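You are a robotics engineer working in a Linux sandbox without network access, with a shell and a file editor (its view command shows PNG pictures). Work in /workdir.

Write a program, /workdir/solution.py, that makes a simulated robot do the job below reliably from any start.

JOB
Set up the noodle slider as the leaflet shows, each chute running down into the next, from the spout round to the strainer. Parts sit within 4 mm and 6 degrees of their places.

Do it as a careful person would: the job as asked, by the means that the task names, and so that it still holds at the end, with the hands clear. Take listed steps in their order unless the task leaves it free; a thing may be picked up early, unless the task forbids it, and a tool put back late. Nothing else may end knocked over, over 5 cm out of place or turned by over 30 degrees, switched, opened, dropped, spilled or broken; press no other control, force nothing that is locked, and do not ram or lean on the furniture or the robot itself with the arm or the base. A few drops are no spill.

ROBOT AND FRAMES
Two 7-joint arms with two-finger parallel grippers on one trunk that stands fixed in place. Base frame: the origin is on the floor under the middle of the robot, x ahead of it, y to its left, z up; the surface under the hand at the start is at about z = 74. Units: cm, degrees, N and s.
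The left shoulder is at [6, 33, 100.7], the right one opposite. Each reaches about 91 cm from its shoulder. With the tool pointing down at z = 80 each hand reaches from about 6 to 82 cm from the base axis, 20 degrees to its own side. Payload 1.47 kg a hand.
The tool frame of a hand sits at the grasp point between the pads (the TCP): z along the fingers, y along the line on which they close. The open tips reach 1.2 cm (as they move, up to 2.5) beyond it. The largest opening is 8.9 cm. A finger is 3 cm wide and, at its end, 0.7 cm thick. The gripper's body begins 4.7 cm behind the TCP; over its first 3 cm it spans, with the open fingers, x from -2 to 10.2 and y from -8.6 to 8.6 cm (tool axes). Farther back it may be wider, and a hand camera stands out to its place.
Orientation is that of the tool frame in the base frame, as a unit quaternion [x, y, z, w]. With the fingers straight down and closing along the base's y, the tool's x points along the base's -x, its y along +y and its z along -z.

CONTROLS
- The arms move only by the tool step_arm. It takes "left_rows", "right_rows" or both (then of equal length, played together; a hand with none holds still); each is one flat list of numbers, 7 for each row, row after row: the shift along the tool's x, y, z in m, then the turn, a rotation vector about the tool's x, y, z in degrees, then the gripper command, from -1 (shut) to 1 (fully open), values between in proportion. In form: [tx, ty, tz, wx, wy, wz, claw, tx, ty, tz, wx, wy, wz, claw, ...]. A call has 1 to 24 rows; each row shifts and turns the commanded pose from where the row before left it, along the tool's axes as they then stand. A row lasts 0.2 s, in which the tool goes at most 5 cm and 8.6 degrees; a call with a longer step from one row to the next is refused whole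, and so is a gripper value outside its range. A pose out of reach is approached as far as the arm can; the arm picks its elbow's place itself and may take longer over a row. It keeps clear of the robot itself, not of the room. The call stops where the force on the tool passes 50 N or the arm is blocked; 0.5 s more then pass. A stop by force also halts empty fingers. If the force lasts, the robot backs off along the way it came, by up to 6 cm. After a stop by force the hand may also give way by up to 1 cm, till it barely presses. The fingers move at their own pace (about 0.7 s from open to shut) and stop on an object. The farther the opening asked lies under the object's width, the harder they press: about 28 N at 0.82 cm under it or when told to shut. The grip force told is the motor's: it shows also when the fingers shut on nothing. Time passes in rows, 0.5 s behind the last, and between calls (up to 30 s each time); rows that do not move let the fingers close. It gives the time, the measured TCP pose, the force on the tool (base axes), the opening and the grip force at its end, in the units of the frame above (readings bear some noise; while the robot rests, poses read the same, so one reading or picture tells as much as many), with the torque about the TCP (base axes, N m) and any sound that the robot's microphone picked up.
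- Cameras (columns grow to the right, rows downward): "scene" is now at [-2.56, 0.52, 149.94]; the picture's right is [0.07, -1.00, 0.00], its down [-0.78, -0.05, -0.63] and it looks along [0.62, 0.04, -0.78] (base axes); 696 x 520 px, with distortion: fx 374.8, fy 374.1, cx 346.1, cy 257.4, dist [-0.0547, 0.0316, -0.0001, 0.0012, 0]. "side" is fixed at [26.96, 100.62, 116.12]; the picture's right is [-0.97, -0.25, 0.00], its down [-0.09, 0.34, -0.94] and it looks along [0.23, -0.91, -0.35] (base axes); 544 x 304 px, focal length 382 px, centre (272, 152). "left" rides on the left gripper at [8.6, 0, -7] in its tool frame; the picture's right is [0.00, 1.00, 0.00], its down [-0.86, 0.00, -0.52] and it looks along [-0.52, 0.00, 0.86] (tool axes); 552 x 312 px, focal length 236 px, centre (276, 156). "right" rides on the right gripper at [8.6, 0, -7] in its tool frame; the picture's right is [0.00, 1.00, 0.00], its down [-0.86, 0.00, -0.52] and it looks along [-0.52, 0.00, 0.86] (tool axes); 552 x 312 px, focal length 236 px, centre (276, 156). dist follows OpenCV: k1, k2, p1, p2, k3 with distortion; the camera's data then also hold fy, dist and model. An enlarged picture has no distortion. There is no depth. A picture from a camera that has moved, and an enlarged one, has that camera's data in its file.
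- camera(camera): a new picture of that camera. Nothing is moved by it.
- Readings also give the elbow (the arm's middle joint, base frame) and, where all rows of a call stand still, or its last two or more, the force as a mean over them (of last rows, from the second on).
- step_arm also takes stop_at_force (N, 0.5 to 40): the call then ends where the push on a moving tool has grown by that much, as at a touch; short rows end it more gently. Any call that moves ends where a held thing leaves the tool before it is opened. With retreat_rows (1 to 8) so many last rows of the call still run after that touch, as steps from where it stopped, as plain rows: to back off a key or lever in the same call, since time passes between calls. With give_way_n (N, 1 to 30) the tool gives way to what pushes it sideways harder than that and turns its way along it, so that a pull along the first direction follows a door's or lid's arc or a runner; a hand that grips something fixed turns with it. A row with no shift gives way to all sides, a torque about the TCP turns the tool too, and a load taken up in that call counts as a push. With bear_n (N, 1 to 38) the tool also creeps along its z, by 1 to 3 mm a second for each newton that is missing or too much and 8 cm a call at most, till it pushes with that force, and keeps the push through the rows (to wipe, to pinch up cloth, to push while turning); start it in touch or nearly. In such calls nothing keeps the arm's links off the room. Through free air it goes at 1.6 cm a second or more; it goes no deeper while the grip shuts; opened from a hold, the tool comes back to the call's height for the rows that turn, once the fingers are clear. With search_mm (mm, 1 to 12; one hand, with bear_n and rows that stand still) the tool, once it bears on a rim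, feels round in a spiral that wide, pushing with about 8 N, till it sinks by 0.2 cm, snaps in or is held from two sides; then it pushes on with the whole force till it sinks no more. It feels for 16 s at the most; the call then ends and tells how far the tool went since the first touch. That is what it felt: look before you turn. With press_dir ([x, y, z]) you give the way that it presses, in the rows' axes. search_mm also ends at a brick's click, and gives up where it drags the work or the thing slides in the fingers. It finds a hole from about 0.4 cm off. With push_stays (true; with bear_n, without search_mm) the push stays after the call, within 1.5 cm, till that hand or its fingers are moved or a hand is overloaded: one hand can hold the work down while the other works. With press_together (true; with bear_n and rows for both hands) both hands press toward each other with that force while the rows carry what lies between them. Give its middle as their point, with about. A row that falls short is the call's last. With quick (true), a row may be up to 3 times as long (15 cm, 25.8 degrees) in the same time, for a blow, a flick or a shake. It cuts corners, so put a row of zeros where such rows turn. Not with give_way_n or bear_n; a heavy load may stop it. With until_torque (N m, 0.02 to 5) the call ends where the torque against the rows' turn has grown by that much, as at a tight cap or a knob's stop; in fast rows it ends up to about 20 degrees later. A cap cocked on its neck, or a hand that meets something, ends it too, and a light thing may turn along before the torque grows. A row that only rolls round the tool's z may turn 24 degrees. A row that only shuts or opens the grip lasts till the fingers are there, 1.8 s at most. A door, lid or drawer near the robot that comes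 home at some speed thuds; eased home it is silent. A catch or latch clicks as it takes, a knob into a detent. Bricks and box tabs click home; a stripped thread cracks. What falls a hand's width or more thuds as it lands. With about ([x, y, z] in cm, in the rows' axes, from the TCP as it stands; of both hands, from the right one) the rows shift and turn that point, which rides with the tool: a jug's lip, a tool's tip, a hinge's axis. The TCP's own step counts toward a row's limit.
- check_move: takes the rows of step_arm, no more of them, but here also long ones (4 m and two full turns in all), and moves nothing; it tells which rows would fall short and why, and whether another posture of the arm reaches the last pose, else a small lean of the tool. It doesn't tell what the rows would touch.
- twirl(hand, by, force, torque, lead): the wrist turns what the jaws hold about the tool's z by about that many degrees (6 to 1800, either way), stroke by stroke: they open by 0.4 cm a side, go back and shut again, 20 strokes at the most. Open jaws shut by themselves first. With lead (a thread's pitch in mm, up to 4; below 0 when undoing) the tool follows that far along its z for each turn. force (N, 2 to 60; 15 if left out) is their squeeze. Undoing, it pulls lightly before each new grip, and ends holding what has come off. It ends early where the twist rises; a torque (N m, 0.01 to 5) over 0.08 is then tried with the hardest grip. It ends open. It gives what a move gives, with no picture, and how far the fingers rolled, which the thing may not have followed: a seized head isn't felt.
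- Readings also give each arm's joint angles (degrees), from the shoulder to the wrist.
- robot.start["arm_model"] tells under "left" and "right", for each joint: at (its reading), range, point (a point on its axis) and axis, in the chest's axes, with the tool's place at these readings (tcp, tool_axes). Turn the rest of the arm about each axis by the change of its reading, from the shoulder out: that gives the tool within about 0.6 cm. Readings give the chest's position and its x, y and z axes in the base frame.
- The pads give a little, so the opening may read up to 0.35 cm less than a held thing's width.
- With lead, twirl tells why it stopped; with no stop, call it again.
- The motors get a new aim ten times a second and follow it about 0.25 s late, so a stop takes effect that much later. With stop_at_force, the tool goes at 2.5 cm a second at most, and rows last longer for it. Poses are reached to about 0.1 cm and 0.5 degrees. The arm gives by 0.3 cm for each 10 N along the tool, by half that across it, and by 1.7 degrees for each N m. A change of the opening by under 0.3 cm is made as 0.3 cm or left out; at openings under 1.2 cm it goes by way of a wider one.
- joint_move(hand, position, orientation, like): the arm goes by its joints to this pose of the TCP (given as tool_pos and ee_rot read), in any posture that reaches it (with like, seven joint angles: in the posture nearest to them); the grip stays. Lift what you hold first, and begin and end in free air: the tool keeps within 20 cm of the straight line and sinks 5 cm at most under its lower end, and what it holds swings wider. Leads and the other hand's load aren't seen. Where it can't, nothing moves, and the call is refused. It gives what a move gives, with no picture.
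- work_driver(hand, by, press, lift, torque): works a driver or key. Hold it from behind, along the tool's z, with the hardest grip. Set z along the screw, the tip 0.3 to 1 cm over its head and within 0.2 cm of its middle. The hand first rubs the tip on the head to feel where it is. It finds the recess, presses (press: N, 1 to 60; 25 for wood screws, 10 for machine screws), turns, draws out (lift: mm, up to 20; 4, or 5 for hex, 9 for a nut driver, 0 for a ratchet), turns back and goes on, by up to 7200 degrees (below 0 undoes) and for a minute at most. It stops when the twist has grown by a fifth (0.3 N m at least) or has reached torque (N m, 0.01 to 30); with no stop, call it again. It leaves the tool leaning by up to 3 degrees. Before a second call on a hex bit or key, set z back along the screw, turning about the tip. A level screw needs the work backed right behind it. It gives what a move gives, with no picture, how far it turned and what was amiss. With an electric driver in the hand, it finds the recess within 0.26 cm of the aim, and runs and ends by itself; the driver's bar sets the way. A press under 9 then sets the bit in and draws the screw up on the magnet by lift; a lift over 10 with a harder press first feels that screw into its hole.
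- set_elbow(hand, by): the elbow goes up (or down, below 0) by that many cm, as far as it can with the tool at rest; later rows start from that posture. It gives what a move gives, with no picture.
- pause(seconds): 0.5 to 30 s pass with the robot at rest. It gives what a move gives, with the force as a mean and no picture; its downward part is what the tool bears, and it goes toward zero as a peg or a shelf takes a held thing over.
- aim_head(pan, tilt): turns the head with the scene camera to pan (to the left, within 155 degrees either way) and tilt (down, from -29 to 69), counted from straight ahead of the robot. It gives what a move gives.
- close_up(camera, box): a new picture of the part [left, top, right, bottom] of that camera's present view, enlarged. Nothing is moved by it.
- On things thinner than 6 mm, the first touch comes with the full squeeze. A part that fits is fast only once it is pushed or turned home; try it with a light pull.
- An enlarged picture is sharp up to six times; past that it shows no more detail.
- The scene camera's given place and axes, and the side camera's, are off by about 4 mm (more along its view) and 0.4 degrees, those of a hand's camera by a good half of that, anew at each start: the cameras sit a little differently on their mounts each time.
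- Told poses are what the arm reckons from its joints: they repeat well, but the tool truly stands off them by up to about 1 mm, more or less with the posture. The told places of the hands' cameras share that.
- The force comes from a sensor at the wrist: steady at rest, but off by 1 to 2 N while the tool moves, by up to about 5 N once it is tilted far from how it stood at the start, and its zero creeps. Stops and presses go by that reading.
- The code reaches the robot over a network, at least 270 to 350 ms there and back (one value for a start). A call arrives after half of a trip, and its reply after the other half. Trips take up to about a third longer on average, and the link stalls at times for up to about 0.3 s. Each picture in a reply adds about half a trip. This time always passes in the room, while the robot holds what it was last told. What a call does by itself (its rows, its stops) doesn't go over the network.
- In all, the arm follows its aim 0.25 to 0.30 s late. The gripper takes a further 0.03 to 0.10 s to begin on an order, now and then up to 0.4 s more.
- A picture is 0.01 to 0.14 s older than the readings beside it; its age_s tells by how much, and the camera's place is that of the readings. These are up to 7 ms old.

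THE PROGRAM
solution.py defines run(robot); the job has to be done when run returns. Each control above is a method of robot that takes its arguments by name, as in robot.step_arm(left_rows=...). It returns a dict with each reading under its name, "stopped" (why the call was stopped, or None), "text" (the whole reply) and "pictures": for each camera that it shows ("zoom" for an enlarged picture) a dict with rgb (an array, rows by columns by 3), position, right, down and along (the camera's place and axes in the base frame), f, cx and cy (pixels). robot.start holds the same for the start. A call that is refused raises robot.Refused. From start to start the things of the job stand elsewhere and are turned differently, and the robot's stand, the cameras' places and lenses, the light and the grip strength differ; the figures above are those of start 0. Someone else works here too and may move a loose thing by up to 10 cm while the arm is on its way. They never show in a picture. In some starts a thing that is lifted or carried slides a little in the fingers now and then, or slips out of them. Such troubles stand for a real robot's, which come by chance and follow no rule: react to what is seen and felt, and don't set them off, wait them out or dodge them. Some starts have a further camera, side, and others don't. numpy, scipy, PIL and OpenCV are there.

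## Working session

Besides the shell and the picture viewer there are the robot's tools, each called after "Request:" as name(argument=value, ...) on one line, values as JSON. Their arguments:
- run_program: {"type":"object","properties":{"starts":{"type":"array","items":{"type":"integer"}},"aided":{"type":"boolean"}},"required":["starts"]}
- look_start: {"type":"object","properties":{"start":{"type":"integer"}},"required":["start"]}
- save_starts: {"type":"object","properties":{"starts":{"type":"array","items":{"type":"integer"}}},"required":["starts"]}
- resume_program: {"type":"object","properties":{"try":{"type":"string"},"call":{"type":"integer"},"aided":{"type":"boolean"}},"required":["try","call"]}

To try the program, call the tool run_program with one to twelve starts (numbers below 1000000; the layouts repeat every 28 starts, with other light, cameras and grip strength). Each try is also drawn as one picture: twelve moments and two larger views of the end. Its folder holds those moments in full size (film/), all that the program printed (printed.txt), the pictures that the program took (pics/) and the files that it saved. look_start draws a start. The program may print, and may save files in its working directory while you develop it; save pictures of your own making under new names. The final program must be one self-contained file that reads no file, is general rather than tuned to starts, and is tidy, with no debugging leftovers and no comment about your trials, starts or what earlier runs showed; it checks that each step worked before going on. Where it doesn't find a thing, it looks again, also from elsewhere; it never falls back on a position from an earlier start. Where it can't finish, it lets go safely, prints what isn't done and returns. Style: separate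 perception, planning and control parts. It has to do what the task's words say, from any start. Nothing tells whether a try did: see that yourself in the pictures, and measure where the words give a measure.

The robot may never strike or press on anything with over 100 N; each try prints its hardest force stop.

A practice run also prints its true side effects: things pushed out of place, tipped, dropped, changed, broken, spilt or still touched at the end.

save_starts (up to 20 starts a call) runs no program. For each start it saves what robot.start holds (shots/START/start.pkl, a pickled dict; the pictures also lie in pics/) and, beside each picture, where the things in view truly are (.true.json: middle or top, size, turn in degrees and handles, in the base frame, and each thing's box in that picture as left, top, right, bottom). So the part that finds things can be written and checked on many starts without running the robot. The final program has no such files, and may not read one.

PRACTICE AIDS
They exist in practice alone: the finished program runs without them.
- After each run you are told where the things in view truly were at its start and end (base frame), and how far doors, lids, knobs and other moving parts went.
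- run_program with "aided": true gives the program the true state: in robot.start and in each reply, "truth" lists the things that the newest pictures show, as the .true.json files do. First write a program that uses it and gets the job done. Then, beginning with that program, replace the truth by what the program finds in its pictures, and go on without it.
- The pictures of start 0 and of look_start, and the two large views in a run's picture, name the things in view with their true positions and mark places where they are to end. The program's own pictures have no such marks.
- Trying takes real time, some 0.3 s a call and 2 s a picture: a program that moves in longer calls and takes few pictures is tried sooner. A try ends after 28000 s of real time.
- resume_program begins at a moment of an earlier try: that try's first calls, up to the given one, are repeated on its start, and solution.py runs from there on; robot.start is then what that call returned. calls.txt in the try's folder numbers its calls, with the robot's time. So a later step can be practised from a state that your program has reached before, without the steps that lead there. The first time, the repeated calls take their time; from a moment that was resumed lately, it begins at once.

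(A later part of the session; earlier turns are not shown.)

```bash
cd /workdir && cat src/35_eyes.py src/38_scene.py
```

```text
def shown_colours(view, shape, pose, others):
    """The share of the shape that the view shows, and the share of that which has the shape's colours."""
    corners = view.project(apply(pose, shape.corners))
    grid = np.linspace(corners.min(0), corners.max(0), 28)
    pixels = np.stack(np.meshgrid(grid[:, 0], grid[:, 1]), -1).reshape(-1, 2)
    depths, colours = cast_rays(view.rays(pixels), [(shape, invert(view.pose) @ pose)])
    total = np.sum(colours != NOTHING)
    keep = (colours != NOTHING) & view.shows(pixels)
    pixels, depths = pixels[keep], depths[keep]
    pixels = pixels[cast_rays(view.rays(pixels), view.hiders(shape, others))[0] > depths]
    if len(pixels) < 5:
        return 0.0, 0.0
    columns, rows = np.round(pixels).astype(int).T
    likeness = view.likeness(view.rgb[rows, columns])
    own = set(shape.colours) | ({WHITE, GREY, DARK} if {WHITE, GREY} & set(shape.colours) else set())
    return len(pixels) / total, np.mean(likeness[list(own)].sum(0) / (likeness.sum(0) + 1e-3))


def coverage(views, shape, pose, others):
    """The same over several views."""
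    shown, coloured = np.transpose([shown_colours(view, shape, pose, others) for view in views])
    return shown.max(), np.average(coloured, weights=shown + 1e-9)


def fit_kind(views, kind, guess, spread, others, lookalikes=True):
    """The best of the fits that start at the guess and at the turns of it that look alike."""
    middle = shift(*kind.shape.centre)
    guesses = [guess @ middle @ turn(Z, angle) @ invert(middle) for angle in (kind.lookalikes if lookalikes else (0,))]
    return max((fit_pose(views, kind.shape, pose, spread, others) for pose in guesses), key=lambda fit: fit.support)


def credit(views, shape, fit, others):
    """How sure it is, from 0 to 1, that the fitted shape is there."""
    shown, coloured = coverage(views, shape, fit.pose, others)
    return min(fit.quality, 2 * fit.firmness) * min(coloured / 0.7, 1) if shown > 0.2 else 0.0


def likely_places(views, kind, level, region, others):
    """Guesses, best first and apart from each other, for a thing that stands on the level."""
    attitudes = [turn(Z, yaw) for yaw in kind.headings]
    matches = [match for view in views for match in match_outline(view, kind, attitudes, level, region, others)]
    centres = []
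    for _, pose in sorted(matches, key=lambda match: -match[0]):
        centre = apply(pose, kind.shape.centre)
        if len(centres) < 4 and all(np.linalg.norm(centre - other) > 0.4 * kind.shape.radius for other in centres):
            centres.append(centre)
            yield pose


def solve_mount(cameras, fits, pose, pose_spread, mount_spread):
    """The camera's error on its mount, and the base's pose, that best explain fits from several camera poses."""
    centre = BASE.shape.centre
    arm_error = np.diag(np.repeat((0.04, 0.06), 3) ** 2)
    whiteners = [np.linalg.cholesky(np.linalg.inv(4 * fit.covariance + arm_error)).T for fit in fits]

    def unpack(unknowns):
        return (nudged(np.eye(4), unknowns[:6] * np.repeat(mount_spread, 3)),
                nudged(pose, unknowns[6:] * pose_spread, centre))

    def misses(unknowns):
        error, base = unpack(unknowns)
        found = [camera @ error @ invert(camera) @ fit.pose for camera, fit in zip(cameras, fits)]
        return np.concatenate([unknowns] + [w @ np.r_[apply(f, centre) - apply(base, centre), rotation_vector(f @ invert(base))]
                                            for w, f in zip(whiteners, found)])

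    return unpack(least_squares(misses, np.zeros(12), loss="soft_l1", f_scale=2.0).x)


CAMERA_PITCH = 31.16
CAMERA_MOUNT = shift(8.6, 0, -7) @ turn(Y, -CAMERA_PITCH) @ turn(Z, 90)


class Eyes:
    """Takes pictures, and keeps what is known of each camera's mount and colours."""

    def __init__(self, link, arms):
        self.link, self.arms = link, arms
        self.lenses, self.errors, self.tones = {}, {}, {}
        for camera in ("scene", "left", "right"):
            picture = link.robot.start["pictures"].get(camera) or link.call("camera", camera=camera)["pictures"][camera]
            self.errors[camera], self.tones[camera] = np.eye(4), table_tone(picture["rgb"], TABLE_TONE)
            self.lenses[camera] = View(picture, camera_pose(picture), self.tones[camera])

    def view(self, camera, box=None):
        whole = box is None
        box = [0, 0, *self.lenses[camera].size] if whole else box
        picture = self.link.call("close_up", camera=camera, box=[int(value) for value in box])["pictures"]["zoom"]
        tone = table_tone(picture["rgb"], self.tones[camera])
        if whole:
            self.tones[camera], self.lenses[camera].pose = tone, camera_pose(picture)
        view = View(picture, camera_pose(picture) @ self.errors[camera], tone)
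        view.screens = [body for arm in self.arms.values() for body in arm.bodies]
        return view

    def view_of(self, camera, point, radius):
        """An enlarged view of the ball round the point."""
        lens = self.lenses[camera]
        if camera in self.arms:
            lens.pose = self.arms[camera].pose @ CAMERA_MOUNT
        local = apply(invert(lens.pose @ self.errors[camera]), point)
        zoom = np.clip(lens.size[1] / 2 * local[2] / (radius * lens.focal), 1, 5)
        size = np.round(lens.size / zoom)
        corner = np.clip(np.round(lens.pixels(local) - size / 2), 0, lens.size - size)
        return self.view(camera, [*corner, *(corner + size)])

    def views_of(self, camera, kind, pose):
        return [self.view_of(camera, apply(pose, point), radius) for point, radius in kind.marks]

    def tool_in(self, camera, view):
        """The tool's pose as a hand's view tells it, which is finer than the readings."""
        return view.pose @ invert(CAMERA_MOUNT @ self.errors[camera])


TABLE = 74.0


def upright(pose):
    return make_pose(pose[:3, 3]) @ turn(Z, heading(pose[:, 0]))


class Scene:
    """What is known of the things on the table, and how views bring it up to date."""

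    def __init__(self, steps):
        self.steps, self.table = steps, TABLE
        self.base, self.holder = Thing("base", BASE), Thing("pillar holder", HOLDER)
        self.fixtures = [self.base, Thing("carton", CARTON), Thing("leaflet", LEAFLET), self.holder]
        self.parts = [Thing("chute" if step.kind is CHUTE else step.name, step.kind)
                      for step in sorted(steps, key=lambda step: (step.kind is not CHUTE, -step.kind.shape.radius))]

    def placed(self, *but):
        """The things that stand somewhere; a lost one counts as being where it was last seen."""
        return [t for t in self.fixtures + self.parts if t.pose is not None and not t.held and t not in but]

    def bodies(self, *but):
        return [thing.body for thing in self.placed(*but) if not thing.lost]

    def loose(self, kind):
        return [part for part in self.parts if part.kind is kind and part.step is None and not part.lost]

    def part_of(self, step):
        return next((part for part in self.parts if part.step is step and not part.lost), None)

    def undone(self):
        return [step for step in self.steps if self.part_of(step) is None]

    def carrier_of(self, step):
        return self.part_of(step.carrier) if step.carrier else self.base

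    def place_of(self, step):
        """Where the part has to go: onto its carrier as that stands, turned as the leaflet shows."""
        meant, seat = self.base.pose @ step.place, self.carrier_of(step).pose @ step.seat
        return make_pose(seat[:3, 3], (meant if angle_between(meant, seat) < 1.5 else seat)[:3, :3])

    def on_table(self, point, margin=0):
        if self.base.pose is None:
            return 25 < point[0] < 80 and abs(point[1]) < 40
        x, y, _ = point - self.base.centre
        return margin - 26 < x < 47 - margin and abs(y) < 75 - margin

    def update(self, views):
        """Checks the known things in a wide view and the closer ones after it, and searches for the lost."""
        for things in (self.fixtures, self.parts):
            suited = {thing: views[:1] if thing.kind.shape.radius > 17 else views[1:] for thing in things}
            for thing in things:
                if not (thing.lost or thing.held):
                    self.review(thing, suited[thing])
            for thing in things:
                if thing.lost:
                    self.find(thing, suited[thing])

    def look_for_parts(self, views):
        for part in self.parts:
            if part.lost:
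                self.find(part, views)

    def rebase(self, pose):
        """Takes the base's pose as the hands' cameras found it; all else is to be found anew from there."""
        error, self.table = pose @ invert(self.base.pose), pose[2, 3]
        for thing in self.placed():
            thing.pose, thing.lost = error @ thing.pose, thing is not self.base

    def review(self, thing, views):
        shape, others = thing.kind.shape, self.bodies(thing)
        shown, coloured = coverage(views, shape, thing.pose, others)
        if shown < 0.4 or thing.step and coloured > 0.6:
            return
        fit = fit_pose(views, shape, thing.pose, (0.5, 0.5, 0.1, 0.1, 0.1, 2), others)
        if credit(views, shape, fit, others) < thing.kind.credible:
            thing.lost = True
        elif thing.step is None and distance_between(fit.pose, thing.pose) > 0.35:
            self.relocate(thing, fit.pose)

    def relocate(self, thing, pose):
        if thing is self.base and thing.pose is not None:
            for part in self.parts:
                if part.step:
                    part.pose = pose @ invert(thing.pose) @ part.pose
        thing.pose, thing.lost = pose, False

    def find(self, thing, views):
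        """Searches where the thing was, in its seat, in the holder, and then all over the table."""
        kind, others = thing.kind, self.bodies()
        for step in self.undone():
            if step.kind is kind and self.base.pose is not None and self.carrier_of(step):
                fit = fit_pose(views, kind.shape, self.place_of(step) @ step.sag, (0.3, 0.3, 0.2, 1, 1, 1), others)
                if credit(views, kind.shape, fit, others) > 0.6 and self.sits_right(step, fit.pose):
                    thing.pose, thing.step, thing.lost = fit.pose, step, False
                    return
        hints = [] if thing.pose is None or thing.step else [thing.pose]
        if kind in RODS and not self.holder.lost:
            hints += [self.holder.pose @ hole @ shift(z=-PEG_LENGTH) for hole in HOLDER_HOLES]
        best, slack = (kind.credible, None), 0.5 + kind.shape.radius / 25
        for guess in itertools.chain(hints, likely_places(views, kind, self.table, self.on_table, others)):
            if not self.taken(guess):
                fit = fit_kind(views, kind, guess, (slack, slack, 0.1, 0.1, 0.1, 7), others)
                sure = credit(views, kind.shape, fit, others)
                if sure > best[0] and not self.taken(fit.pose):
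                    best = sure, fit.pose
                if best[0] > 0.85:
                    break
        if best[1] is not None:
            thing.step = None
            self.relocate(thing, upright(best[1]))

    def taken(self, pose):
        return any(distance_between(pose, part.pose) < 1.5 for part in self.parts if not (part.lost or part.held))

    def sits_right(self, step, pose):
        """Whether a part in this pose is down in its seat and stands as it should."""
        place = step.kind.nearest(self.place_of(step) @ step.sag, pose)
        offset = apply(pose, step.kind.shape.centre) - apply(place, step.kind.shape.centre)
        twist = 0 if step.kind.turns > 4 else abs(wrap(heading(pose[:, 0]) - heading(place[:, 0])))
        return offset[2] < 0.35 and np.linalg.norm(offset[:2]) < 0.55 and tilt_of(invert(place) @ pose) < 3.2 and twist < 5

    def measure(self, thing, views, spread, lookalikes=False):
        """Fits the thing to close views; tells whether it is about where it was."""
        others = self.bodies(thing)
        fit = fit_kind(views, thing.kind, thing.pose, spread, others, lookalikes)
        thing.lost = credit(views, thing.kind.shape, fit, others) < 0.35
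        if not thing.lost:
            thing.pose = fit.pose
        return not thing.lost

    def measure_seat(self, step, views, seat):
        """Fits the carrier to close views of the seat; tells whether it is about where it was."""
        carrier = self.carrier_of(step)
        spread = (0.2, 0.2, 0.15, 0.1, 0.1, 0.3 if carrier is self.base else 2)
        fit = fit_pose(views, carrier.kind.shape, carrier.pose, spread, self.bodies(carrier), axes=shift(*seat))
        if min(fit.quality, 2 * fit.firmness) > 0.33:
            carrier.pose = fit.pose
        return carrier.pose is fit.pose

    def measure_hold(self, kind, views, tool, hold):
        """A held part's pose in the tool frame, which may have slid from the given one; None if it doesn't show."""
        others, best = self.bodies(), None
        for slack in (1, 3, 7):
            spread = slack * np.array([0.15, 0.08, 0.15, 1, 1.5, 1.5])
            fit = fit_pose(views, kind.shape, tool @ hold, spread, others, axes=tool @ shift(z=1.5))
            if best is None or fit.support > 1.1 * best.support:
                best = fit
        return invert(tool) @ best.pose if credit(views, kind.shape, best, others) > 0.28 else None
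```

```bash
cd /workdir && cat src/40_planning.py src/50_control.py
```

```text
# ------------------------------------------------------------------ planning

SHOULDERS = {"left": np.array([6.0, 33.0, 100.7]), "right": np.array([6.0, -33.0, 100.7])}
UPPER_ARM, FOREARM = np.array([5.25, 29.3]), np.array([-7.75, 34.25])     # across and along each link
WRIST_OFFSET, TOOL_LENGTH = 7.6, 24.68
HOVER = 7.0
FAR = 3.0


@dataclass
class Postures:
    joints: np.ndarray
    links: np.ndarray         # the elbow, the wrist and the back of the hand
    strain: np.ndarray        # 0 where the arm is at ease, over 1 where it can't hold the pose


def postures(side, tools):
    """The arm's postures, elbow up, for an array of tool poses."""
    tools = np.reshape(tools, (-1, 4, 4))
    along = tools[:, :3, 2]
    back = tools[:, :3, 3] - TOOL_LENGTH * along - SHOULDERS[side]
    (upper, fore), (kink1, kink2) = np.hypot(*np.transpose([UPPER_ARM, FOREARM])), np.arctan2(*np.transpose([UPPER_ARM, FOREARM]))
    forearm = unit(back * (1, 1, 0))
    for _ in range(10):
        wrist = back + WRIST_OFFSET * unit(np.sum(forearm * along, 1, keepdims=True) * along - forearm)
        span, outward = np.linalg.norm(wrist, axis=1), unit(wrist * (1, 1, 0))
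        bend = np.arccos(np.clip((span ** 2 - upper ** 2 - fore ** 2) / (2 * upper * fore), -1, 1))
        lift = np.arccos(wrist[:, 2] / span) - np.arctan2(fore * np.sin(bend), upper + fore * np.cos(bend))
        pitch = (lift + bend - kink2)[:, None]
        forearm = np.sin(pitch) * outward + np.cos(pitch) * Z
    sideways = np.cross(Z, outward)
    hand = np.stack([np.cross(sideways, forearm), sideways, forearm], 1) @ (tools[:, :3, :3] * (-1, -1, 1))
    mirror = -1 if side == "left" else 1
    joints = np.degrees(np.column_stack([
        mirror * np.arctan2(wrist[:, 1], wrist[:, 0]), lift - kink1, 0 * lift, bend + kink1 - kink2,
        mirror * np.arctan2(hand[:, 1, 2], hand[:, 0, 2]), np.arccos(np.clip(hand[:, 2, 2], -1, 1)),
        mirror * np.arctan2(hand[:, 2, 1], -hand[:, 2, 0])]))
    elbow = upper * (np.sin(lift)[:, None] * outward + np.cos(lift)[:, None] * Z)
    strain = np.max([0 * span, (span - (upper + fore - 6)) / 4.5, (joints[:, 3] - 155) / 18, (35 - joints[:, 5]) / 23,
                     (np.abs(joints[:, 4]) - 45) / 35, (np.abs(joints[:, 6]) - 105) / 45], axis=0)
    return Postures(joints, np.stack([elbow, wrist, back], 1) + SHOULDERS[side], strain)


def poses_between(side, start, goal, shares):
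    """Tool poses on the straight way; the hand rolls the way round that the wrist allows."""
    yaws, swings = [], []
    for pose in (start, goal):
        axis = np.cross(-Z, pose[:3, 2])
        swings.append(unit(axis) * (180 - tilt_of(pose)))
        azimuth = heading(pose[:3, 3] - SHOULDERS[side])
        yaws.append(azimuth + wrap(heading((turn(-swings[-1]) @ pose)[:, 0]) - azimuth))
    shares = np.asarray(shares, float)[:, None]
    swing = Rotation.from_rotvec(swings[0] + shares * (swings[1] - swings[0]), degrees=True)
    roll = Rotation.from_rotvec((180 + yaws[0] + shares * (yaws[1] - yaws[0])) * Z, degrees=True)
    poses = np.tile(np.eye(4), (len(shares), 1, 1))
    poses[:, :3, :3] = (swing * roll).as_matrix() @ DOWN[:3, :3]
    poses[:, :3, 3] = start[:3, 3] + shares * (goal[:3, 3] - start[:3, 3])
    return poses


def sweep_between(side, start, goal):
    """How far the tool goes and turns on the straight way."""
    poses = poses_between(side, start, goal, np.linspace(0, 1, 5))
    return distance_between(start, goal), 4 * max(map(angle_between, poses, poses[1:]))


class Load:
    """The hand at some opening, with the shape that it may hold and that shape's pose in the tool frame."""

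    def __init__(self, opening, shape=None, pose=None):
        self.boxes = np.concatenate([finger_boxes(opening), HAND_BOXES])
        self.opening, self.shape, self.pose = opening, shape, pose


class Obstacles:
    def __init__(self, things, table):
        self.points = np.vstack([np.empty((0, 3))] + [apply(t.pose, t.kind.shape.cloud) for t in things]).astype(np.float32)
        self.table = table

    def box_gap(self, frame, boxes):
        local = (self.points - frame[:3, 3].astype(np.float32)) @ frame[:3, :3].astype(np.float32)
        for axis in (2, 1, 0):
            local = local[(local[:, axis] > boxes[:, 0, axis].min() - FAR) & (local[:, axis] < boxes[:, 1, axis].max() + FAR)]
        outside = np.maximum(np.maximum(boxes[:, 0] - local[:, None], local[:, None] - boxes[:, 1]), 0)
        lowest = frame[2, 3] + (boxes * frame[2, :3]).min(1).sum(1).min()
        return min(lowest - self.table, np.sqrt((outside ** 2).sum(2).min(initial=FAR ** 2)))

    def link_gap(self, start, end, radius):
        lowest = min(start[2], end[2]) - radius
        points = self.points[self.points[:, 2] > lowest - FAR] - start
        share = np.clip(points @ (end - start) / np.sum((end - start) ** 2), 0, 1)
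        nearest = np.linalg.norm(points - share[:, None] * (end - start), axis=1).min(initial=FAR + radius)
        return min(lowest - self.table, nearest - radius)

    def gap(self, tool, links, load):
        """The clearance of arm, hand and load, up to FAR."""
        elbow, wrist, back = links
        gaps = [self.box_gap(tool, load.boxes), self.link_gap(elbow, wrist, 7.0), self.link_gap(wrist, back, 5.5),
                self.link_gap(back, apply(tool, (0, 0, -19)), 5.0)]
        if load.shape is not None:
            gaps.append(self.box_gap(tool @ load.pose, load.shape.boxes))
        return min(gaps)

    def least_gap(self, side, tools, load):
        return min(self.gap(tool, links, load) for tool, links in zip(tools, postures(side, tools).links))


def plan_route(side, start, goal, load, obstacles):
    """The shortest of the clear ways that rise, pass at most one via point and come down; None if none is."""
    ends = [(pose, obstacles.least_gap(side, [pose], load)) for pose in (start, goal)]
    most_strain = max(1.0, postures(side, [start, goal]).strain.max() + 0.05)
    rises = (0, 3, 6, 10, 15, 21, 28)
    nodes = [shift(z=rise) @ pose for pose in (start, goal) for rise in rises]
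    middle = poses_between(side, start, goal, [0.5])[0]
    for x, y, z in itertools.product((32, 42, 52, 62), (-20, -10, 0, 10, 20), (14, 22, 30, 38, 46)):
        nodes.append(make_pose((x, middle[1, 3] + y, obstacles.table + z), middle[:3, :3]))

    @cache
    def clear(a, b):
        length, angle = sweep_between(side, nodes[a], nodes[b])
        tools = poses_between(side, nodes[a], nodes[b], np.linspace(0, 1, int(length / 1.5 + angle / 6) + 2))
        posture = postures(side, tools)
        if posture.strain.max() > most_strain:
            return False
        for k in sorted(range(len(tools)), key=lambda k: (k % 4, -k)):
            needed = min(2.2, *(gap - 0.15 + 0.12 * max(distance_between(tools[k], end) - 2, 0) for end, gap in ends))
            if obstacles.gap(tools[k], posture.links[k], load) < needed:
                return False
        return True

    count, places = len(rises), np.array(nodes)[:, :3, 3]
    lengths = np.linalg.norm(places[:, None] - places, axis=2)
    vias = [[]] + [[k] for k in range(2 * count, len(nodes)) if postures(side, nodes[k]).strain[0] < 1]
    routes = [list(dict.fromkeys([0, up, *via, count + down, count]))
              for up in range(count) for down in range(count) for via in vias]
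    for route in sorted(routes, key=lambda r: lengths[r[:-1], r[1:]].sum() + 3 * len(r) + 12 * (max(r) >= 2 * count)):
        legs = list(zip(route, route[1:]))
        if all(clear(*leg) for leg in [legs[0], legs[-1]] + legs[1:-1]):
            return [nodes[k] for k in route[1:]]
    return None


@dataclass
class Transfer:
    side: str
    thing: Thing
    grasp: Grasp
    opening: float            # of the fingers on the way in
    goal: np.ndarray
    cost: float


def straight_in(tool):
    """Tool poses on the way from the hover to a grasp."""
    return [tool @ shift(z=-back) for back in (0, 1.5, 3, 5, HOVER)]


def plan_transfers(thing, goals, obstacles, sides=tuple(SHOULDERS)):
    """Ways to take the thing and set it down at one of the goals, best first."""
    grasps, rise = thing.kind.grasps, shift(z=thing.kind.entry + 2.5)
    holds, costs = np.array([g.pose for g in grasps]), np.array([g.cost for g in grasps])

    def strains(side, pose):
        tools = pose @ holds
        return np.max([postures(side, t).strain for t in (tools, tools @ shift(z=-HOVER), rise @ tools)], axis=0)

    options = []
    for side in sides:
        taking = strains(side, thing.pose)
        for number, goal in enumerate(goals):
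            setting = strains(side, goal)
            swing = abs(wrap(heading(goal[:, 0]) - heading(thing.pose[:, 0]))) / 400
            options += [(costs[k] + 2 * taking[k] ** 2 + 2 * setting[k] ** 2 + swing, side, k, number)
                        for k in np.nonzero(np.maximum(taking, setting) < 1)[0]]

    rooms = {}

    def room(side, tool, width, opening):
        key = side, tuple(np.round(tool, 2).ravel()), opening
        if key not in rooms:
            rooms[key] = obstacles.least_gap(side, [tool], Load(width))
            if rooms[key] > 0.05:
                rooms[key] = min(rooms[key], obstacles.least_gap(side, straight_in(tool) + [rise @ tool], Load(opening)))
        return rooms[key]

    found = []
    for cost, side, k, number in sorted(options):
        if len(found) > 60 or len(found) > 3 and cost > sorted(t.cost for t in found)[3]:
            break
        grasp = grasps[k]
        setting = room(side, goals[number] @ grasp.pose, grasp.width, grasp.width + 0.3)
        if setting <= 0.05:
            continue
        taking, spare = 0, 0
        for trial in (2.4, 1.6, 1.0):
            if taking < trial / 2:
                gap = min(room(side, thing.pose @ grasp.pose, grasp.width, grasp.width + trial), 0.75 * trial)
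                taking, spare = (gap, trial) if gap > taking + 0.1 else (taking, spare)
        if taking > 0.25:
            cost += sum(2.5 * max(1 - gap / 1.8, 0) for gap in (taking, setting))
            found.append(Transfer(side, thing, grasp, grasp.width + spare, goals[number], cost))
    return sorted(found, key=lambda transfer: transfer.cost)


def can_carry(transfer, obstacles):
    thing, grasp = transfer.thing, transfer.grasp
    ends = [shift(z=thing.kind.entry + 2.5) @ pose @ grasp.pose for pose in (thing.pose, transfer.goal)]
    return plan_route(transfer.side, *ends, Load(grasp.width, thing.kind.shape, invert(grasp.pose)), obstacles) is not None


def free_spots(scene, thing, near):
    """Points on the table with room for the thing in any heading, the nearest first."""
    points = Obstacles(scene.placed(thing), scene.table).points[:, :2]
    reach = np.linalg.norm((thing.kind.shape.corners - thing.kind.shape.centre)[:, :2], axis=1).max()
    spots = [np.array([x, y, scene.table]) for x in range(28, 70, 4) for y in range(-48, 49, 4)]
    spots = [spot for spot in spots if scene.on_table(spot, reach + 2) and
             np.linalg.norm(points - spot[:2], axis=1).min() > reach + 2.5]
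    return sorted(spots, key=lambda spot: np.linalg.norm(spot - near))


def plan_stopovers(scene, thing, goals):
    """Places on the table where the thing can be set down and taken anew for one of the goals, best first."""
    obstacles, found, spots = Obstacles(scene.placed(thing), scene.table), [], []
    for spot in free_spots(scene, thing, thing.centre):
        if len(found) < 4 and len(spots) < 10 and all(np.linalg.norm(spot - other) > 9 for other in spots):
            spots.append(spot)
            for yaw in range(0, 360, 45):
                pose = shift(*spot) @ turn(Z, yaw) @ shift(*thing.kind.shape.centre * (-1, -1, 0))
                first = plan_transfers(thing, [pose], obstacles)
                second = first and plan_transfers(replace(thing, pose=pose), goals, obstacles)
                if second:
                    found.append((first[0].cost + second[0].cost, pose))
    return [pose for _, pose in sorted(found, key=lambda item: item[0])]


def goals_of(scene, step):
    return [scene.base.pose @ step.place @ symmetry for symmetry in step.kind.symmetries()]


def rank_parts(scene, step):
    """The loose parts that suit the step; first the one that leaves the best choice for the like steps to come."""
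    parts = scene.loose(step.kind)
    if len(parts) < 2:
        return parts
    steps, costs = [s for s in scene.undone() if s.kind is step.kind], {}
    for (k, later), part in itertools.product(enumerate(steps), parts):
        mounted = [Thing(s.name, s.kind, scene.base.pose @ s.place) for s in steps[:k]]
        obstacles = Obstacles(scene.placed(*(parts if k else [part])) + mounted, scene.table)
        costs[part, k] = min([t.cost for t in plan_transfers(part, goals_of(scene, later), obstacles)], default=20 if k else 50)
    orders = sorted(itertools.permutations(parts), key=lambda order: sum(costs[part, k] for k, part in enumerate(order)))
    return list(dict.fromkeys(order[0] for order in orders))


def plan_viewpoints(side, point, distance, count, obstacles):
    """Tool poses, as different as can be, from which the empty hand's camera looks at the point."""
    azimuth = heading(point - SHOULDERS[side])
    tools = []
    for pitch, roll in itertools.product((10, -5, 25, 40), (0, 45, -45, 95, -95)):
        camera = shift(*point) @ turn(Z, azimuth + 180 + roll) @ turn(Y, CAMERA_PITCH - pitch) @ DOWN
        camera[:3, :3] = (camera @ CAMERA_MOUNT)[:3, :3]
        tool = camera @ shift(z=-distance) @ invert(CAMERA_MOUNT)
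        if postures(side, tool).strain[0] < 0.7 and obstacles.least_gap(side, [tool], Load(8.8)) > 2.5:
            tools.append(tool)
    chosen = tools[:1]
    while len(chosen) < min(count, len(tools)):
        chosen.append(max(tools, key=lambda tool: min(
            angle_between(tool, other) + 3 * distance_between(tool @ CAMERA_MOUNT, other @ CAMERA_MOUNT) for other in chosen)))
    return sorted(chosen, key=lambda tool: postures(side, tool).joints[0, 6])


def plan_glances(side, tool, load, landmarks, obstacles, bodies):
    """Two tool poses beside the given one from which the camera sees the landmarks past the load."""
    options = []
    for x, y, z in itertools.product((-6, -3, 0, 3, 6), (-7, -4.5, 0, 4.5, 7), (0, 4, 8)):
        pose = shift(z=z) @ turn(Z, heading(tool[:, 1]) - 90) @ shift(x, y)
        pose = shift(*pose[:3, 3]) @ tool
        to_camera = invert(pose @ CAMERA_MOUNT)
        seen = apply(to_camera, landmarks)
        rays = seen / seen[:, 2:]
        screens = [(load.shape, pose @ load.pose), (finger_shape(load.opening), pose), *bodies]
        depths = cast_rays(rays, [(shape, to_camera @ place) for shape, place in screens])[0]
        share = np.mean((depths > seen[:, 2] - 0.3) & (np.abs(rays[:, :2]) < (1.05, 0.58)).all(1) & (seen[:, 2] > 0))
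        options.append((share - 0.012 * np.linalg.norm(seen.mean(0)), pose))
    usable = (option for option in sorted(options, key=lambda option: -option[0])
              if postures(side, option[1]).strain[0] < 1 and obstacles.least_gap(side, [option[1]], load) > 1.7)
    chosen = []
    for _, pose in usable:
        if all(np.linalg.norm((pose - other)[:2, 3]) > 7 for other in chosen):
            chosen.append(pose)
        if len(chosen) == 2:
            break
    return chosen


# ------------------------------------------------------------------- control

FULL_OPENING = 8.88


class Trouble(Exception):
    """A step did not go as planned."""


class Link:
    """The robot's controls and its newest readings."""

    def __init__(self, robot):
        self.robot, self.readings = robot, dict(robot.start)

    def call(self, control, **arguments):
        try:
            reply = getattr(self.robot, control)(**arguments)
        except self.robot.Refused as refusal:
            raise Trouble(f"{control} was refused: {refusal}") from refusal
        self.readings.update(reply)
        return reply

    def tool_pose(self, side):
        return make_pose(self.readings[f"{side}_tool_pos"], Rotation.from_quat(self.readings[f"{side}_ee_rot"]).as_matrix())


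class Arm:
    def __init__(self, link, side):
        self.link, self.side = link, side
        self.opening = FULL_OPENING       # as last asked for
        self.transfer = None              # under way
        self.hold = None                  # the held thing's pose in the tool frame

    @property
    def thing(self):
        return self.transfer and self.transfer.thing

    @property
    def pose(self):
        return self.link.tool_pose(self.side)

    @property
    def width(self):
        return self.link.readings[f"{self.side}_grip_width"]

    @property
    def force(self):
        return np.array(self.link.readings[f"{self.side}_contact_force"], float)

    @property
    def load(self):
        if self.thing is None:
            return Load(max(self.opening, self.width))
        return Load(self.transfer.grasp.width, self.thing.kind.shape, self.hold)

    @property
    def bodies(self):
        held = [] if self.thing is None else [(self.thing.kind.shape, self.pose @ self.hold)]
        return [(finger_shape(round(self.width, 1)), self.pose), *held]

    def grip(self, transfer):
        self.set_opening(0)
        if abs(self.width - transfer.grasp.width) > 0.5:
            raise Trouble(f"the fingers didn't shut on the {transfer.thing.name}")
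        self.transfer, self.hold = transfer, invert(self.pose) @ transfer.thing.pose
        self.thing.held = True

    def part_with(self):
        """Notes that the thing is no longer held, and gives it."""
        thing, self.transfer = self.thing, None
        thing.pose, thing.held = self.pose @ self.hold, False
        return thing

    def play(self, poses, **options):
        """Leads the tool through the poses, one to a row; tells why it stopped, or None."""
        claw = 2 * self.opening / FULL_OPENING - 1
        for chunk in np.array_split(np.array(poses), -(-len(poses) // 24)):
            steps = [invert(a) @ b for a, b in zip([self.pose, *chunk], chunk)]
            rows = [float(value) for step in steps for value in (*step[:3, 3] / 100, *rotation_vector(step), claw)]
            stopped = self.link.call("step_arm", **{f"{self.side}_rows": rows}, **options)["stopped"]
            if self.thing is not None and self.width < self.transfer.grasp.width - 0.7:
                thing = self.part_with()
                thing.lost = True
                raise Trouble(f"the {thing.name} slipped out of the fingers")
            if stopped:
                return stopped
            if distance_between(self.pose, chunk[-1]) > 1.2 or angle_between(self.pose, chunk[-1]) > 3:
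                return "it fell short"
        return None

    def move(self, *waypoints, pace=3.6):
        """Goes through free air, easing in and out of each waypoint; pace is the longest row."""
        poses = []
        for start, goal in zip((self.pose, *waypoints), waypoints):
            length, angle = sweep_between(self.side, start, goal)
            count = int(np.pi / 2 * max(length / pace, angle / 6.0)) + 1
            poses += list(poses_between(self.side, start, goal, (1 - np.cos(np.linspace(0, np.pi, count + 1)[1:])) / 2))
        stopped = self.play(poses)
        if stopped:
            raise Trouble(f"the {self.side} arm stopped: {stopped}")

    def slide(self, offset, pace, **options):
        """Shifts the tool without turning it, then rests so that the force reads true."""
        count = int(np.linalg.norm(offset) / pace) + 1
        shares = [*np.linspace(0, 1, count + 1)[1:], 1, 1]
        return self.play([shift(*share * np.asarray(offset)) @ self.pose for share in shares], **options)

    def lower_onto(self, point, target):
        """Lowers a point of the tool frame onto the target. The arm rounds steps under a millimetre,
        so each correction goes together with a step up or down."""
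        for rise in (0.3, 0) * 3:
            self.slide(target + rise * Z - apply(self.pose, point), pace=0.4)
            if rise == 0 and np.linalg.norm((target - apply(self.pose, point))[:2]) < 0.035:
                return

    def poke(self, target, entry):
        """Lowers the held part's foot onto the target in short steps, minding the force. It pushes the
        part home if it goes in, and else comes back up; tells which."""
        foot = self.hold[:3, 3]
        self.lower_onto(foot, target + (entry + 0.45) * Z)
        unloaded, sunk = self.force[2], 0
        while sunk < entry + 1.4:
            step = 0.25 if sunk else 0.45
            self.slide(-step * Z, pace=0.15)
            sunk += step
            height, push = apply(self.pose, foot)[2] - target[2], self.force[2] - unloaded
            if push > (3 if height > 0.62 * entry else 10):
                break
        home = height < min(0.35, 0.7 * entry)
        self.slide((max(0.04 * push, 0.12) if home else sunk + 0.3) * Z, pace=0.4)
        return home

    def feel(self, goal, force, pace):
        """Goes straight towards the goal; tells whether a touch ended the move."""
        count = int(max(distance_between(self.pose, goal) / pace, angle_between(self.pose, goal) / 2)) + 1
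        poses = poses_between(self.side, self.pose, goal, np.linspace(0, 1, count + 1)[1:])
        return self.play(poses, stop_at_force=force) is not None

    def set_opening(self, opening):
        self.opening = min(opening, FULL_OPENING)
        self.play([self.pose] * 2)

    def raise_elbow(self):
        """Brings the elbow back up to where the planner counts on it, if it has drifted off."""
        elbow = self.link.readings[f"{self.side}_elbow"]
        highest = postures(self.side, self.pose).links[0, 0]
        if np.linalg.norm(highest - elbow) > 10:
            self.link.call("set_elbow", hand=self.side, by=float(max(highest[2] - elbow[2], 0) + 1))

    def jump(self, goal):
        """Goes by the joints, into the posture that the planner counts on."""
        self.link.call("joint_move", hand=self.side, position=goal[:3, 3].tolist(),
                       orientation=Rotation.from_matrix(goal[:3, :3]).as_quat().tolist(),
                       like=postures(self.side, goal).joints[0].tolist())
```

```bash
cd /workdir && cat src/60_job.py debug_tail.py dbg_a.py
```

```text
# ------------------------------------------------------------------- the job

PARKING = {side: shift(30, y, 112) @ turn(Z, 180) @ DOWN for side, y in (("left", 53), ("right", -53))}
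HEAD_PANS, HEAD_TILT = (3.0, 18.0, -14.0), 52.0
ATTEMPTS = 7


def poke_rounds(play):
    """Offsets at which to try a part on its seat: the aim itself, then a sunflower pattern round it."""
    count = 28 if play < 0.12 else 14
    offsets = [0.55 * play * np.sqrt(k) * turn(Z, 137.5 * k)[:3, 0] for k in range(count)]
    return [offsets[:1]] + [offsets[k:k + 7] for k in range(0, count, 7)]


class Job:
    def __init__(self, robot):
        self.link = Link(robot)
        self.arms = {side: Arm(self.link, side) for side in SHOULDERS}
        self.eyes = Eyes(self.link, self.arms)
        self.scene = Scene(leaflet_steps())
        self.setbacks = Counter()         # by step
        self.tried = []                   # the transfers that were begun

    # Getting about

    def obstacles(self, *but):
        return Obstacles(self.scene.placed(*but), self.scene.table)

    def travel(self, arm, goal):
        route = plan_route(arm.side, arm.pose, goal, arm.load, self.obstacles())
        if route is None:
            raise Trouble(f"the {arm.side} hand has no clear way")
        arm.move(*route)
        arm.raise_elbow()

    def park(self, arm):
        if distance_between(arm.pose, PARKING[arm.side]) > 2:
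            arm.raise_elbow()
            self.travel(arm, PARKING[arm.side])

    def back_off(self, arm):
        """Frees the hand from what it was at when a step was broken off."""
        if arm.thing is not None:
            arm.slide((arm.thing.kind.entry + 2.5) * Z, pace=0.8)
        elif distance_between(arm.pose, PARKING[arm.side]) > 2:
            if arm.opening < arm.width + 0.2:
                arm.set_opening(arm.width + 1.0)
            if self.obstacles().least_gap(arm.side, [arm.pose], arm.load) < 2:
                arm.slide(-4 * arm.pose[:3, 2], pace=1.2)

    # Looking

    def scene_views(self):
        middle = np.array([50, 0, TABLE + 3]) if self.scene.base.pose is None else self.scene.base.centre
        return [self.eyes.view("scene")] + [self.eyes.view_of("scene", middle + (3, y, 0), 25) for y in (-32, 5, 38)]

    def survey(self, thorough=False):
        """Looks over the table with the hands out of the way; for what is lost, it looks from elsewhere too."""
        def wanting():
            return any(thing.lost for thing in (self.scene.base, *self.scene.parts))

        for arm in self.arms.values():
            self.park(arm)
        for pan in HEAD_PANS:
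            self.link.call("aim_head", pan=pan, tilt=HEAD_TILT)
            self.scene.update(self.scene_views())
            if not wanting():
                return
        if self.scene.base.lost:
            raise Trouble("the base is nowhere to be seen")
        for arm in self.arms.values():
            for point in self.lookouts(arm) if thorough and arm.thing is None else ():
                for tool in plan_viewpoints(arm.side, point, 36, 2, self.obstacles()):
                    if wanting():
                        self.travel(arm, tool)
                        self.scene.look_for_parts([self.eyes.view(arm.side)])
            self.park(arm)

    def lookouts(self, arm):
        """Points of the table for this hand to look at, first those near where a lost part was last seen."""
        sign, last = np.sign(SHOULDERS[arm.side][1]), [p.centre for p in self.scene.parts if p.lost and p.pose is not None]
        points = [np.array([x, sign * y, self.scene.table]) for x, y in ((62, 38), (62, 10), (40, 35), (42, 5))]
        return sorted(points, key=lambda point: min((np.linalg.norm(point - centre) for centre in last), default=0))

    def calibrate(self):
        """Finds the errors of the cameras' mounts, and the table's height, from views of the base."""
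        base, poses = self.scene.base, []
        others = self.scene.bodies(base)
        for side, arm in self.arms.items():
            cameras, fits = [], []
            for tool in plan_viewpoints(side, base.centre, 31, 4, self.obstacles()):
                self.travel(arm, tool)
                view = self.eyes.view(side)
                fit = fit_pose([view], BASE.shape, base.pose, (0.7, 0.7, 0.5, 0.6, 0.6, 1), others)
                if fit.quality > 0.6:
                    cameras.append(view.pose)
                    fits.append(fit)
            if len(fits) < 2:
                raise Trouble("the base doesn't show well")
            error, pose = solve_mount(cameras, fits, upright(base.pose), (1, 1, 0.15, 0.03, 0.03, 2), (0.3, 0.3))
            self.eyes.errors[side] = self.eyes.errors[side] @ error
            poses.append(pose)
            self.park(arm)
        self.scene.rebase(upright(np.mean(poses, axis=0)))
        self.eyes.view("scene")
        view = self.eyes.view_of("scene", base.centre, 15)
        fit = fit_pose([view], BASE.shape, base.pose, (0.8, 0.8, 0.8, 0.6, 0.6, 1), others)
        if fit.quality > 0.6:
            error, _ = solve_mount([view.pose], [fit], base.pose, np.full(6, 0.01), (0.5, 0.45))
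            self.eyes.errors["scene"] = self.eyes.errors["scene"] @ error

    def measure(self, arm, thing, spread, lookalikes=False):
        if not self.scene.measure(thing, self.eyes.views_of(arm.side, thing.kind, thing.pose), spread, lookalikes):
            raise Trouble(f"the {thing.name} isn't where it should be")

    def measure_hold(self, arm):
        """Sees how the held part sits in the fingers; tells whether it showed."""
        views = self.eyes.views_of(arm.side, arm.thing.kind, arm.pose @ arm.hold)
        hold = self.scene.measure_hold(arm.thing.kind, views, self.eyes.tool_in(arm.side, views[0]), arm.hold)
        if hold is not None:
            arm.hold = hold
        return hold is not None

    def measure_seat(self, arm, step):
        """Looks past the held part at its seat, from both sides, with the hand turned as it will set it in."""
        carrier, place = self.scene.carrier_of(step), step.kind.nearest(self.scene.place_of(step), arm.transfer.goal)
        seat = apply(place, (0, 0, step.kind.entry / 2))
        corners = apply(carrier.pose, carrier.kind.shape.corners)
        landmarks = corners[np.linalg.norm(corners - seat, axis=1) < 3.8]
        above = shift(z=step.kind.entry + 2.5) @ place @ invert(arm.hold)
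        nearby = [thing.body for thing in self.scene.placed() if np.linalg.norm(thing.centre - seat) < 22]
        glances = plan_glances(arm.side, above, arm.load, landmarks, self.obstacles(), nearby)
        views = []
        for tool in sorted(glances, key=lambda tool: distance_between(tool, arm.pose)):
            self.travel(arm, tool)
            views.append(self.eyes.view_of(arm.side, seat, 4.5))
        if not self.scene.measure_seat(step, views, seat):
            raise Trouble(f"the seat for the {step.name} isn't where it should be")

    # Moving parts

    def best_transfer(self, thing, goals, arm=None):
        """Once a hand is over the thing, grasps that it comes to by a small move are preferred."""
        def cost(transfer):
            again = sum(t.thing is thing and t.side == transfer.side and t.grasp is transfer.grasp for t in self.tried)
            return transfer.cost + again + (angle_between(thing.pose @ transfer.grasp.pose, arm.pose) / 60 if arm else 0)

        obstacles = self.obstacles(thing)
        transfers = plan_transfers(thing, goals, obstacles, [arm.side] if arm else SHOULDERS)
        return next((t for t in sorted(transfers, key=cost)[:8] if can_carry(t, obstacles)), None)

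    def approach(self, transfer, goals):
        """Brings the hand over the part, looks at it from there, and gives the transfer that suits it."""
        arm, thing = self.arms[transfer.side], transfer.thing
        for look in range(5):
            hover = thing.pose @ transfer.grasp.pose @ shift(z=-HOVER)
            arm.opening = transfer.opening
            if look and distance_between(hover, arm.pose) < 2 and angle_between(hover, arm.pose) < 12:
                arm.move(hover)
                return transfer
            self.travel(arm, hover)
            self.measure(arm, thing, (0.35, 0.35, 0.12, 0.3, 0.3, 10), lookalikes=look == 0)
            transfer = self.best_transfer(thing, goals, arm)
            if transfer is None:
                raise Trouble(f"the {arm.side} hand has no grasp for the {thing.name}")
        raise Trouble(f"the {thing.name} doesn't stay in its place")

    def take(self, transfer, goals):
        self.tried.append(transfer)
        transfer = self.approach(transfer, goals)
        arm, thing = self.arms[transfer.side], transfer.thing
        if arm.feel(thing.pose @ transfer.grasp.pose, force=6, pace=0.5):
            raise Trouble(f"the fingers met something over the {thing.name}")
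        self.measure(arm, thing, (0.2, 0.2, 0.1, 0.3, 0.3, 2))
        if distance_between(arm.pose, thing.pose @ transfer.grasp.pose) > 0.08:
            arm.move(thing.pose @ transfer.grasp.pose)
        arm.grip(transfer)
        arm.move(shift(z=thing.kind.entry + 2.5) @ arm.pose, pace=0.8)
        return arm

    def set_in(self, arm, goal):
        """Brings the held part to the goal, from straight above; where it doesn't go in, it feels round."""
        kind, name = arm.thing.kind, arm.thing.name
        self.measure_hold(arm)
        self.travel(arm, shift(z=kind.entry + 2.0) @ goal @ invert(arm.hold))
        for offsets in poke_rounds(kind.play):
            if not self.measure_hold(arm):
                raise Trouble(f"the {name} doesn't show well in the fingers")
            tool = goal @ invert(arm.hold)
            if self.obstacles().least_gap(arm.side, [tool], Load(arm.width)) < 0.01:
                raise Trouble(f"the fingers have no room to set the {name} in")
            arm.move(shift(z=kind.entry + 0.9) @ tool, pace=0.8)
            if any(arm.poke(goal[:3, 3] + offset, kind.entry) for offset in offsets):
                self.measure_hold(arm)
                miss = invert(goal) @ arm.pose @ arm.hold
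                if miss[2, 3] < 0.5 and tilt_of(miss) < 3.5:
                    return
                arm.slide((kind.entry + 1.0) * Z, pace=0.4)
        raise Trouble(f"the {name} doesn't go in")

    def let_go(self, arm):
        width, thing = arm.width, arm.part_with()
        obstacles = self.obstacles(thing)
        for extra in (1.6, 1.0, 0.6, 0.4):
            if obstacles.least_gap(arm.side, straight_in(arm.pose), Load(width + extra)) > 0.3:
                break
        arm.set_opening(width + extra)
        arm.move(arm.pose @ shift(z=-2.5), arm.pose @ shift(z=-HOVER), pace=1.2)
        return thing

    def put_back(self, arm):
        self.set_in(arm, arm.thing.pose)
        self.let_go(arm)

    def fetch(self, step):
        """Takes up a part for the step and gives the arm that holds it. Where no grasp serves both to take
        it and to set it in, it first sets the part down another way round."""
        parts, goals = rank_parts(self.scene, step), goals_of(self.scene, step)
        if not parts:
            raise Trouble("the part is nowhere to be seen")
        for part in parts:
            if transfer := self.best_transfer(part, goals):
                return self.take(transfer, goals)
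        for part in parts:
            for stopover in plan_stopovers(self.scene, part, goals):
                if transfer := self.best_transfer(part, [stopover]):
                    arm = self.take(transfer, [stopover])
                    self.set_in(arm, stopover)
                    self.let_go(arm)
                    return None
        raise Trouble("no grasp takes the part to its place")

    def mount(self, step):
        arm = next((arm for arm in self.arms.values() if arm.thing), None)
        if arm and (self.setbacks[step] % 2 == 0 or arm.thing.kind is not step.kind):
            return self.put_back(arm)
        arm = arm or self.fetch(step)
        if arm is None:
            return
        self.measure_seat(arm, step)
        self.set_in(arm, step.kind.nearest(self.scene.place_of(step), arm.transfer.goal))
        part = self.let_go(arm)
        part.pose = part.pose @ step.sag
        self.measure(arm, part, (0.25, 0.25, 0.3, 1.5, 1.5, 3))
        if not self.scene.sits_right(step, part.pose):
            raise Trouble(f"the {part.name} doesn't sit right")
        part.pose, part.step = part.kind.nearest(part.pose, self.scene.base.pose @ step.place), step

    # From start to end

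    def prepare(self):
        for arm in self.arms.values():
            arm.slide(max(107 - arm.pose[2, 3], 0) * Z, pace=3)
            arm.jump(PARKING[arm.side])
        self.survey()
        self.calibrate()

    def assemble(self):
        """Takes the steps in their order, looking over the table before each and after the last."""
        step = self.scene.steps[0]
        for _ in range(ATTEMPTS * len(self.scene.steps)):
            try:
                self.survey(thorough=True)
                if not self.scene.undone():
                    return
                step = self.scene.undone()[0]
                self.mount(step)
            except Trouble as trouble:
                print(f"At the {step.name}: {trouble}.")
                self.setbacks[step] += 1
                if self.setbacks[step] == ATTEMPTS:
                    return
                for arm in self.arms.values():
                    with suppress(Trouble):
                        self.back_off(arm)

    def finish(self):
        for arm in self.arms.values():
            with suppress(Trouble):
                if arm.thing:
                    self.put_back(arm)
                self.park(arm)
        undone = ", ".join(step.name for step in self.scene.undone())
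        print(f"Not done: {undone}." if undone else "The noodle slider is set up.")


def run(robot):
    job = Job(robot)
    try:
        job.prepare()
        job.assemble()
    except Trouble as trouble:
        print(f"Giving up: {trouble}.")
    job.finish()


# ---- debug hooks (practice only)
import pickle as _pk, time as _tm, traceback as _tb
np.set_printoptions(precision=2, suppress=True, linewidth=200)
_LOG = []
def _wrap(cls, name, after):
    old = getattr(cls, name)
    def new(self, *a, **k):
        r = old(self, *a, **k); after(self, r, *a, **k); return r
    setattr(cls, name, new)
_N = [0]
def _saw(self, view, camera, box=None):
    _N[0] += 1; view.number = _N[0]
    cv2.imwrite(f"v{_N[0]:03d}.png", np.ascontiguousarray(view.rgb[:, :, ::-1]).astype(np.uint8))
    _LOG.append(("view", _N[0], camera, view.focal, view.middle, view.pose, view.tone, self.errors[camera].copy()))
_wrap(Eyes, "view", _saw)
_run = run
def run(robot):
    t = _tm.time()
    try:
        _run(robot)
    except Exception:
        print(_tb.format_exc()[-350:]); _tb.print_exc(file=open("trace.txt", "w"))
    _pk.dump(_LOG, open("log.pkl", "wb"))
    print("real", round(_tm.time() - t), "cpu", round(_tm.process_time()))
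_SHAPES = {"base": BASE, "holder": HOLDER, "leaflet": LEAFLET, "carton": CARTON, "riser": RISER, "cup": CUP, "strainer": STRAINER, "pump": PUMP, "chute": CHUTE, "spout": SPOUT, **{f"p{k}": p for k, p in enumerate(PILLARS)}}
def _name(shape):
    for n, k in _SHAPES.items():
        if k.shape is shape: return n
    return round(float(np.abs(shape.corners[:, 1]).min() * 2), 1)
_fit_pose = fit_pose
_last = [None]
def fit_pose(views, shape, guess, spread, others=(), axes=None):
    fit = _fit_pose(views, shape, guess, spread, others, axes)
    fit.record = dict(views=[v.number for v in views], shape=_name(shape), guess=guess, spread=spread, others=[(_name(s), p) for s, p in others],
                      screens=[[(_name(s), p) for s, p in v.screens] for v in views], axes=axes, pose=fit.pose, quality=fit.quality, support=fit.support, firmness=fit.firmness, stage=_stage[-1])
    _LOG.append(("fit", fit.record)); _last[0] = fit
    return fit
_credit = credit
def credit(views, shape, fit, others):
    c = _credit(views, shape, fit, others); _last[0] = fit; fit.record["credit"] = c
    return c
_stage = [""]
_out = open("detail.txt", "w")
def _say(*a):
    print(*a, file=_out, flush=True)
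def _staged(cls, name):
    old = getattr(cls, name)
    def new(self, *a, **k):
        _stage.append(name)
        try: return old(self, *a, **k)
        finally: _stage.pop()
    setattr(cls, name, new)
_init = Trouble.__init__
def _trouble(self, text):
    _say("   !! call", _calls[0], text); _init(self, text)
Trouble.__init__ = _trouble
def _delta(a, b): return "d%s r%s" % (b[:3, 3] - a[:3, 3], rotation_vector(b @ invert(a)).round(1))
def _fitline(tag):
    f = _last[0]; r = f.record
    _say("  ", tag, "v", r["views"], "q %.2f f %.2f s %.2f c %.2f" % (f.quality, f.firmness, f.support, r.get("credit", -1)), _delta(r["guess"], f.pose))
_calls = [0]
def _called(self, reply, control, **k):
    _calls[0] += 1
    if reply.get("stopped"): _say("   stop at call", _calls[0], reply["stopped"])
    if control == "set_elbow": _say("   elbow by %.1f" % k["by"], _posture(_job[0].arms[k["hand"]]))
    if "truth" in reply: _LOG.append(("truth", _calls[0], reply["truth"]))
    if _calls[0] % 100 == 0: _pk.dump(_LOG, open("log.pkl", "wb"))
_wrap(Link, "call", _called)
_job = [None]
_wrap(Job, "__init__", lambda self, r, robot: _job.__setitem__(0, self))
_old_update = Scene.update
def _show(t): return (t.name[:9], *np.round(t.centre, 1).tolist(), round(heading(t.pose[:, 0])), round(tilt_of(t.pose)))
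def _update(self, views):
    before = {t: t.pose for t in self.fixtures + self.parts}
    _old_update(self, views)
    _say("   survey v", views[0].number, "lost", [t.name for t in before if t.lost], "changed", [_show(t) for t in before if t.pose is not before[t]])
Scene.update = _update
_wrap(Scene, "review", lambda self, r, thing, views: thing.lost and _fitline("review lost " + thing.name))
_wrap(Scene, "look_for_parts", lambda self, r, views: _say("   lookout v", views[0].number, "lost", [t.name for t in self.parts if t.lost]))
def _cal(self, r):
    _say(*[(c, e[:3, 3], rotation_vector(e)) for c, e in self.eyes.errors.items()], self.scene.base.pose[:3, 3], heading(self.scene.base.pose[:, 0]))
_wrap(Job, "calibrate", _cal)
_old_mount = Job.mount
def _mount(self, step):
    _say("==", step.name, "call", _calls[0], "t", self.link.readings["clock"]); _old_mount(self, step)
Job.mount = _mount
_wrap(Scene, "measure", lambda self, r, *a, **k: _fitline("measure"))
_wrap(Scene, "measure_hold", lambda self, r, *a, **k: _fitline("hold"))
_wrap(Scene, "measure_seat", lambda self, r, *a, **k: _fitline("seat"))
_wrap(Job, "approach", lambda self, t, *a: _say("   plan", t.side, "cost %.1f lean %.0f" % (t.cost, 180 - tilt_of(t.grasp.pose)), _posture(self.arms[t.side])))
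def _posture(arm):
    p = postures(arm.side, arm.pose)
    return "J %s model J7 %.0f elbow off %.0f" % (np.round(arm.link.readings[arm.side + "_joint angles"]).astype(int), p.joints[0, 6], np.linalg.norm(p.links[0, 0] - arm.link.readings[arm.side + "_elbow"]))
_wrap(Job, "let_go", lambda self, r, arm: _say("   left at", _posture(arm)))
_wrap(Arm, "set_opening", lambda self, r, o: _say("   opening %.2f ->" % o, self.width, "F", self.link.readings[self.side + "_contact_force"], "call", _calls[0]))
_wrap(Arm, "feel", lambda self, r, goal, **k: r and _say("   feel", r, _delta(goal, self.pose), "F", self.link.readings[self.side + "_contact_force"], "M", self.link.readings[self.side + "_moment"]))
_trace = []
_wrap(Arm, "lower_onto", lambda self, r, point, goal: (_trace.clear(), _trace.append(apply(self.pose, point) - goal)))
_wrap(Arm, "slide", lambda self, r, *a, **k: _trace.append(round(float(self.force[2]), 1)))
_wrap(Arm, "poke", lambda self, r, target, entry: _say("   poke", r, apply(self.pose, self.hold[:3, 3]) - target, *_trace))
def _sits(self, r, step, pose):
    if _stage[-1] != "find":
        place = step.kind.nearest(self.place_of(step) @ step.sag, pose)
        _say("   SITS", r, apply(pose, step.kind.shape.centre) - apply(place, step.kind.shape.centre), rotation_vector(pose @ invert(place)).round(1))
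_wrap(Scene, "sits_right", _sits)
for _n in ("review", "find", "measure", "measure_hold", "measure_seat"): _staged(Scene, _n)
_staged(Job, "calibrate")
```

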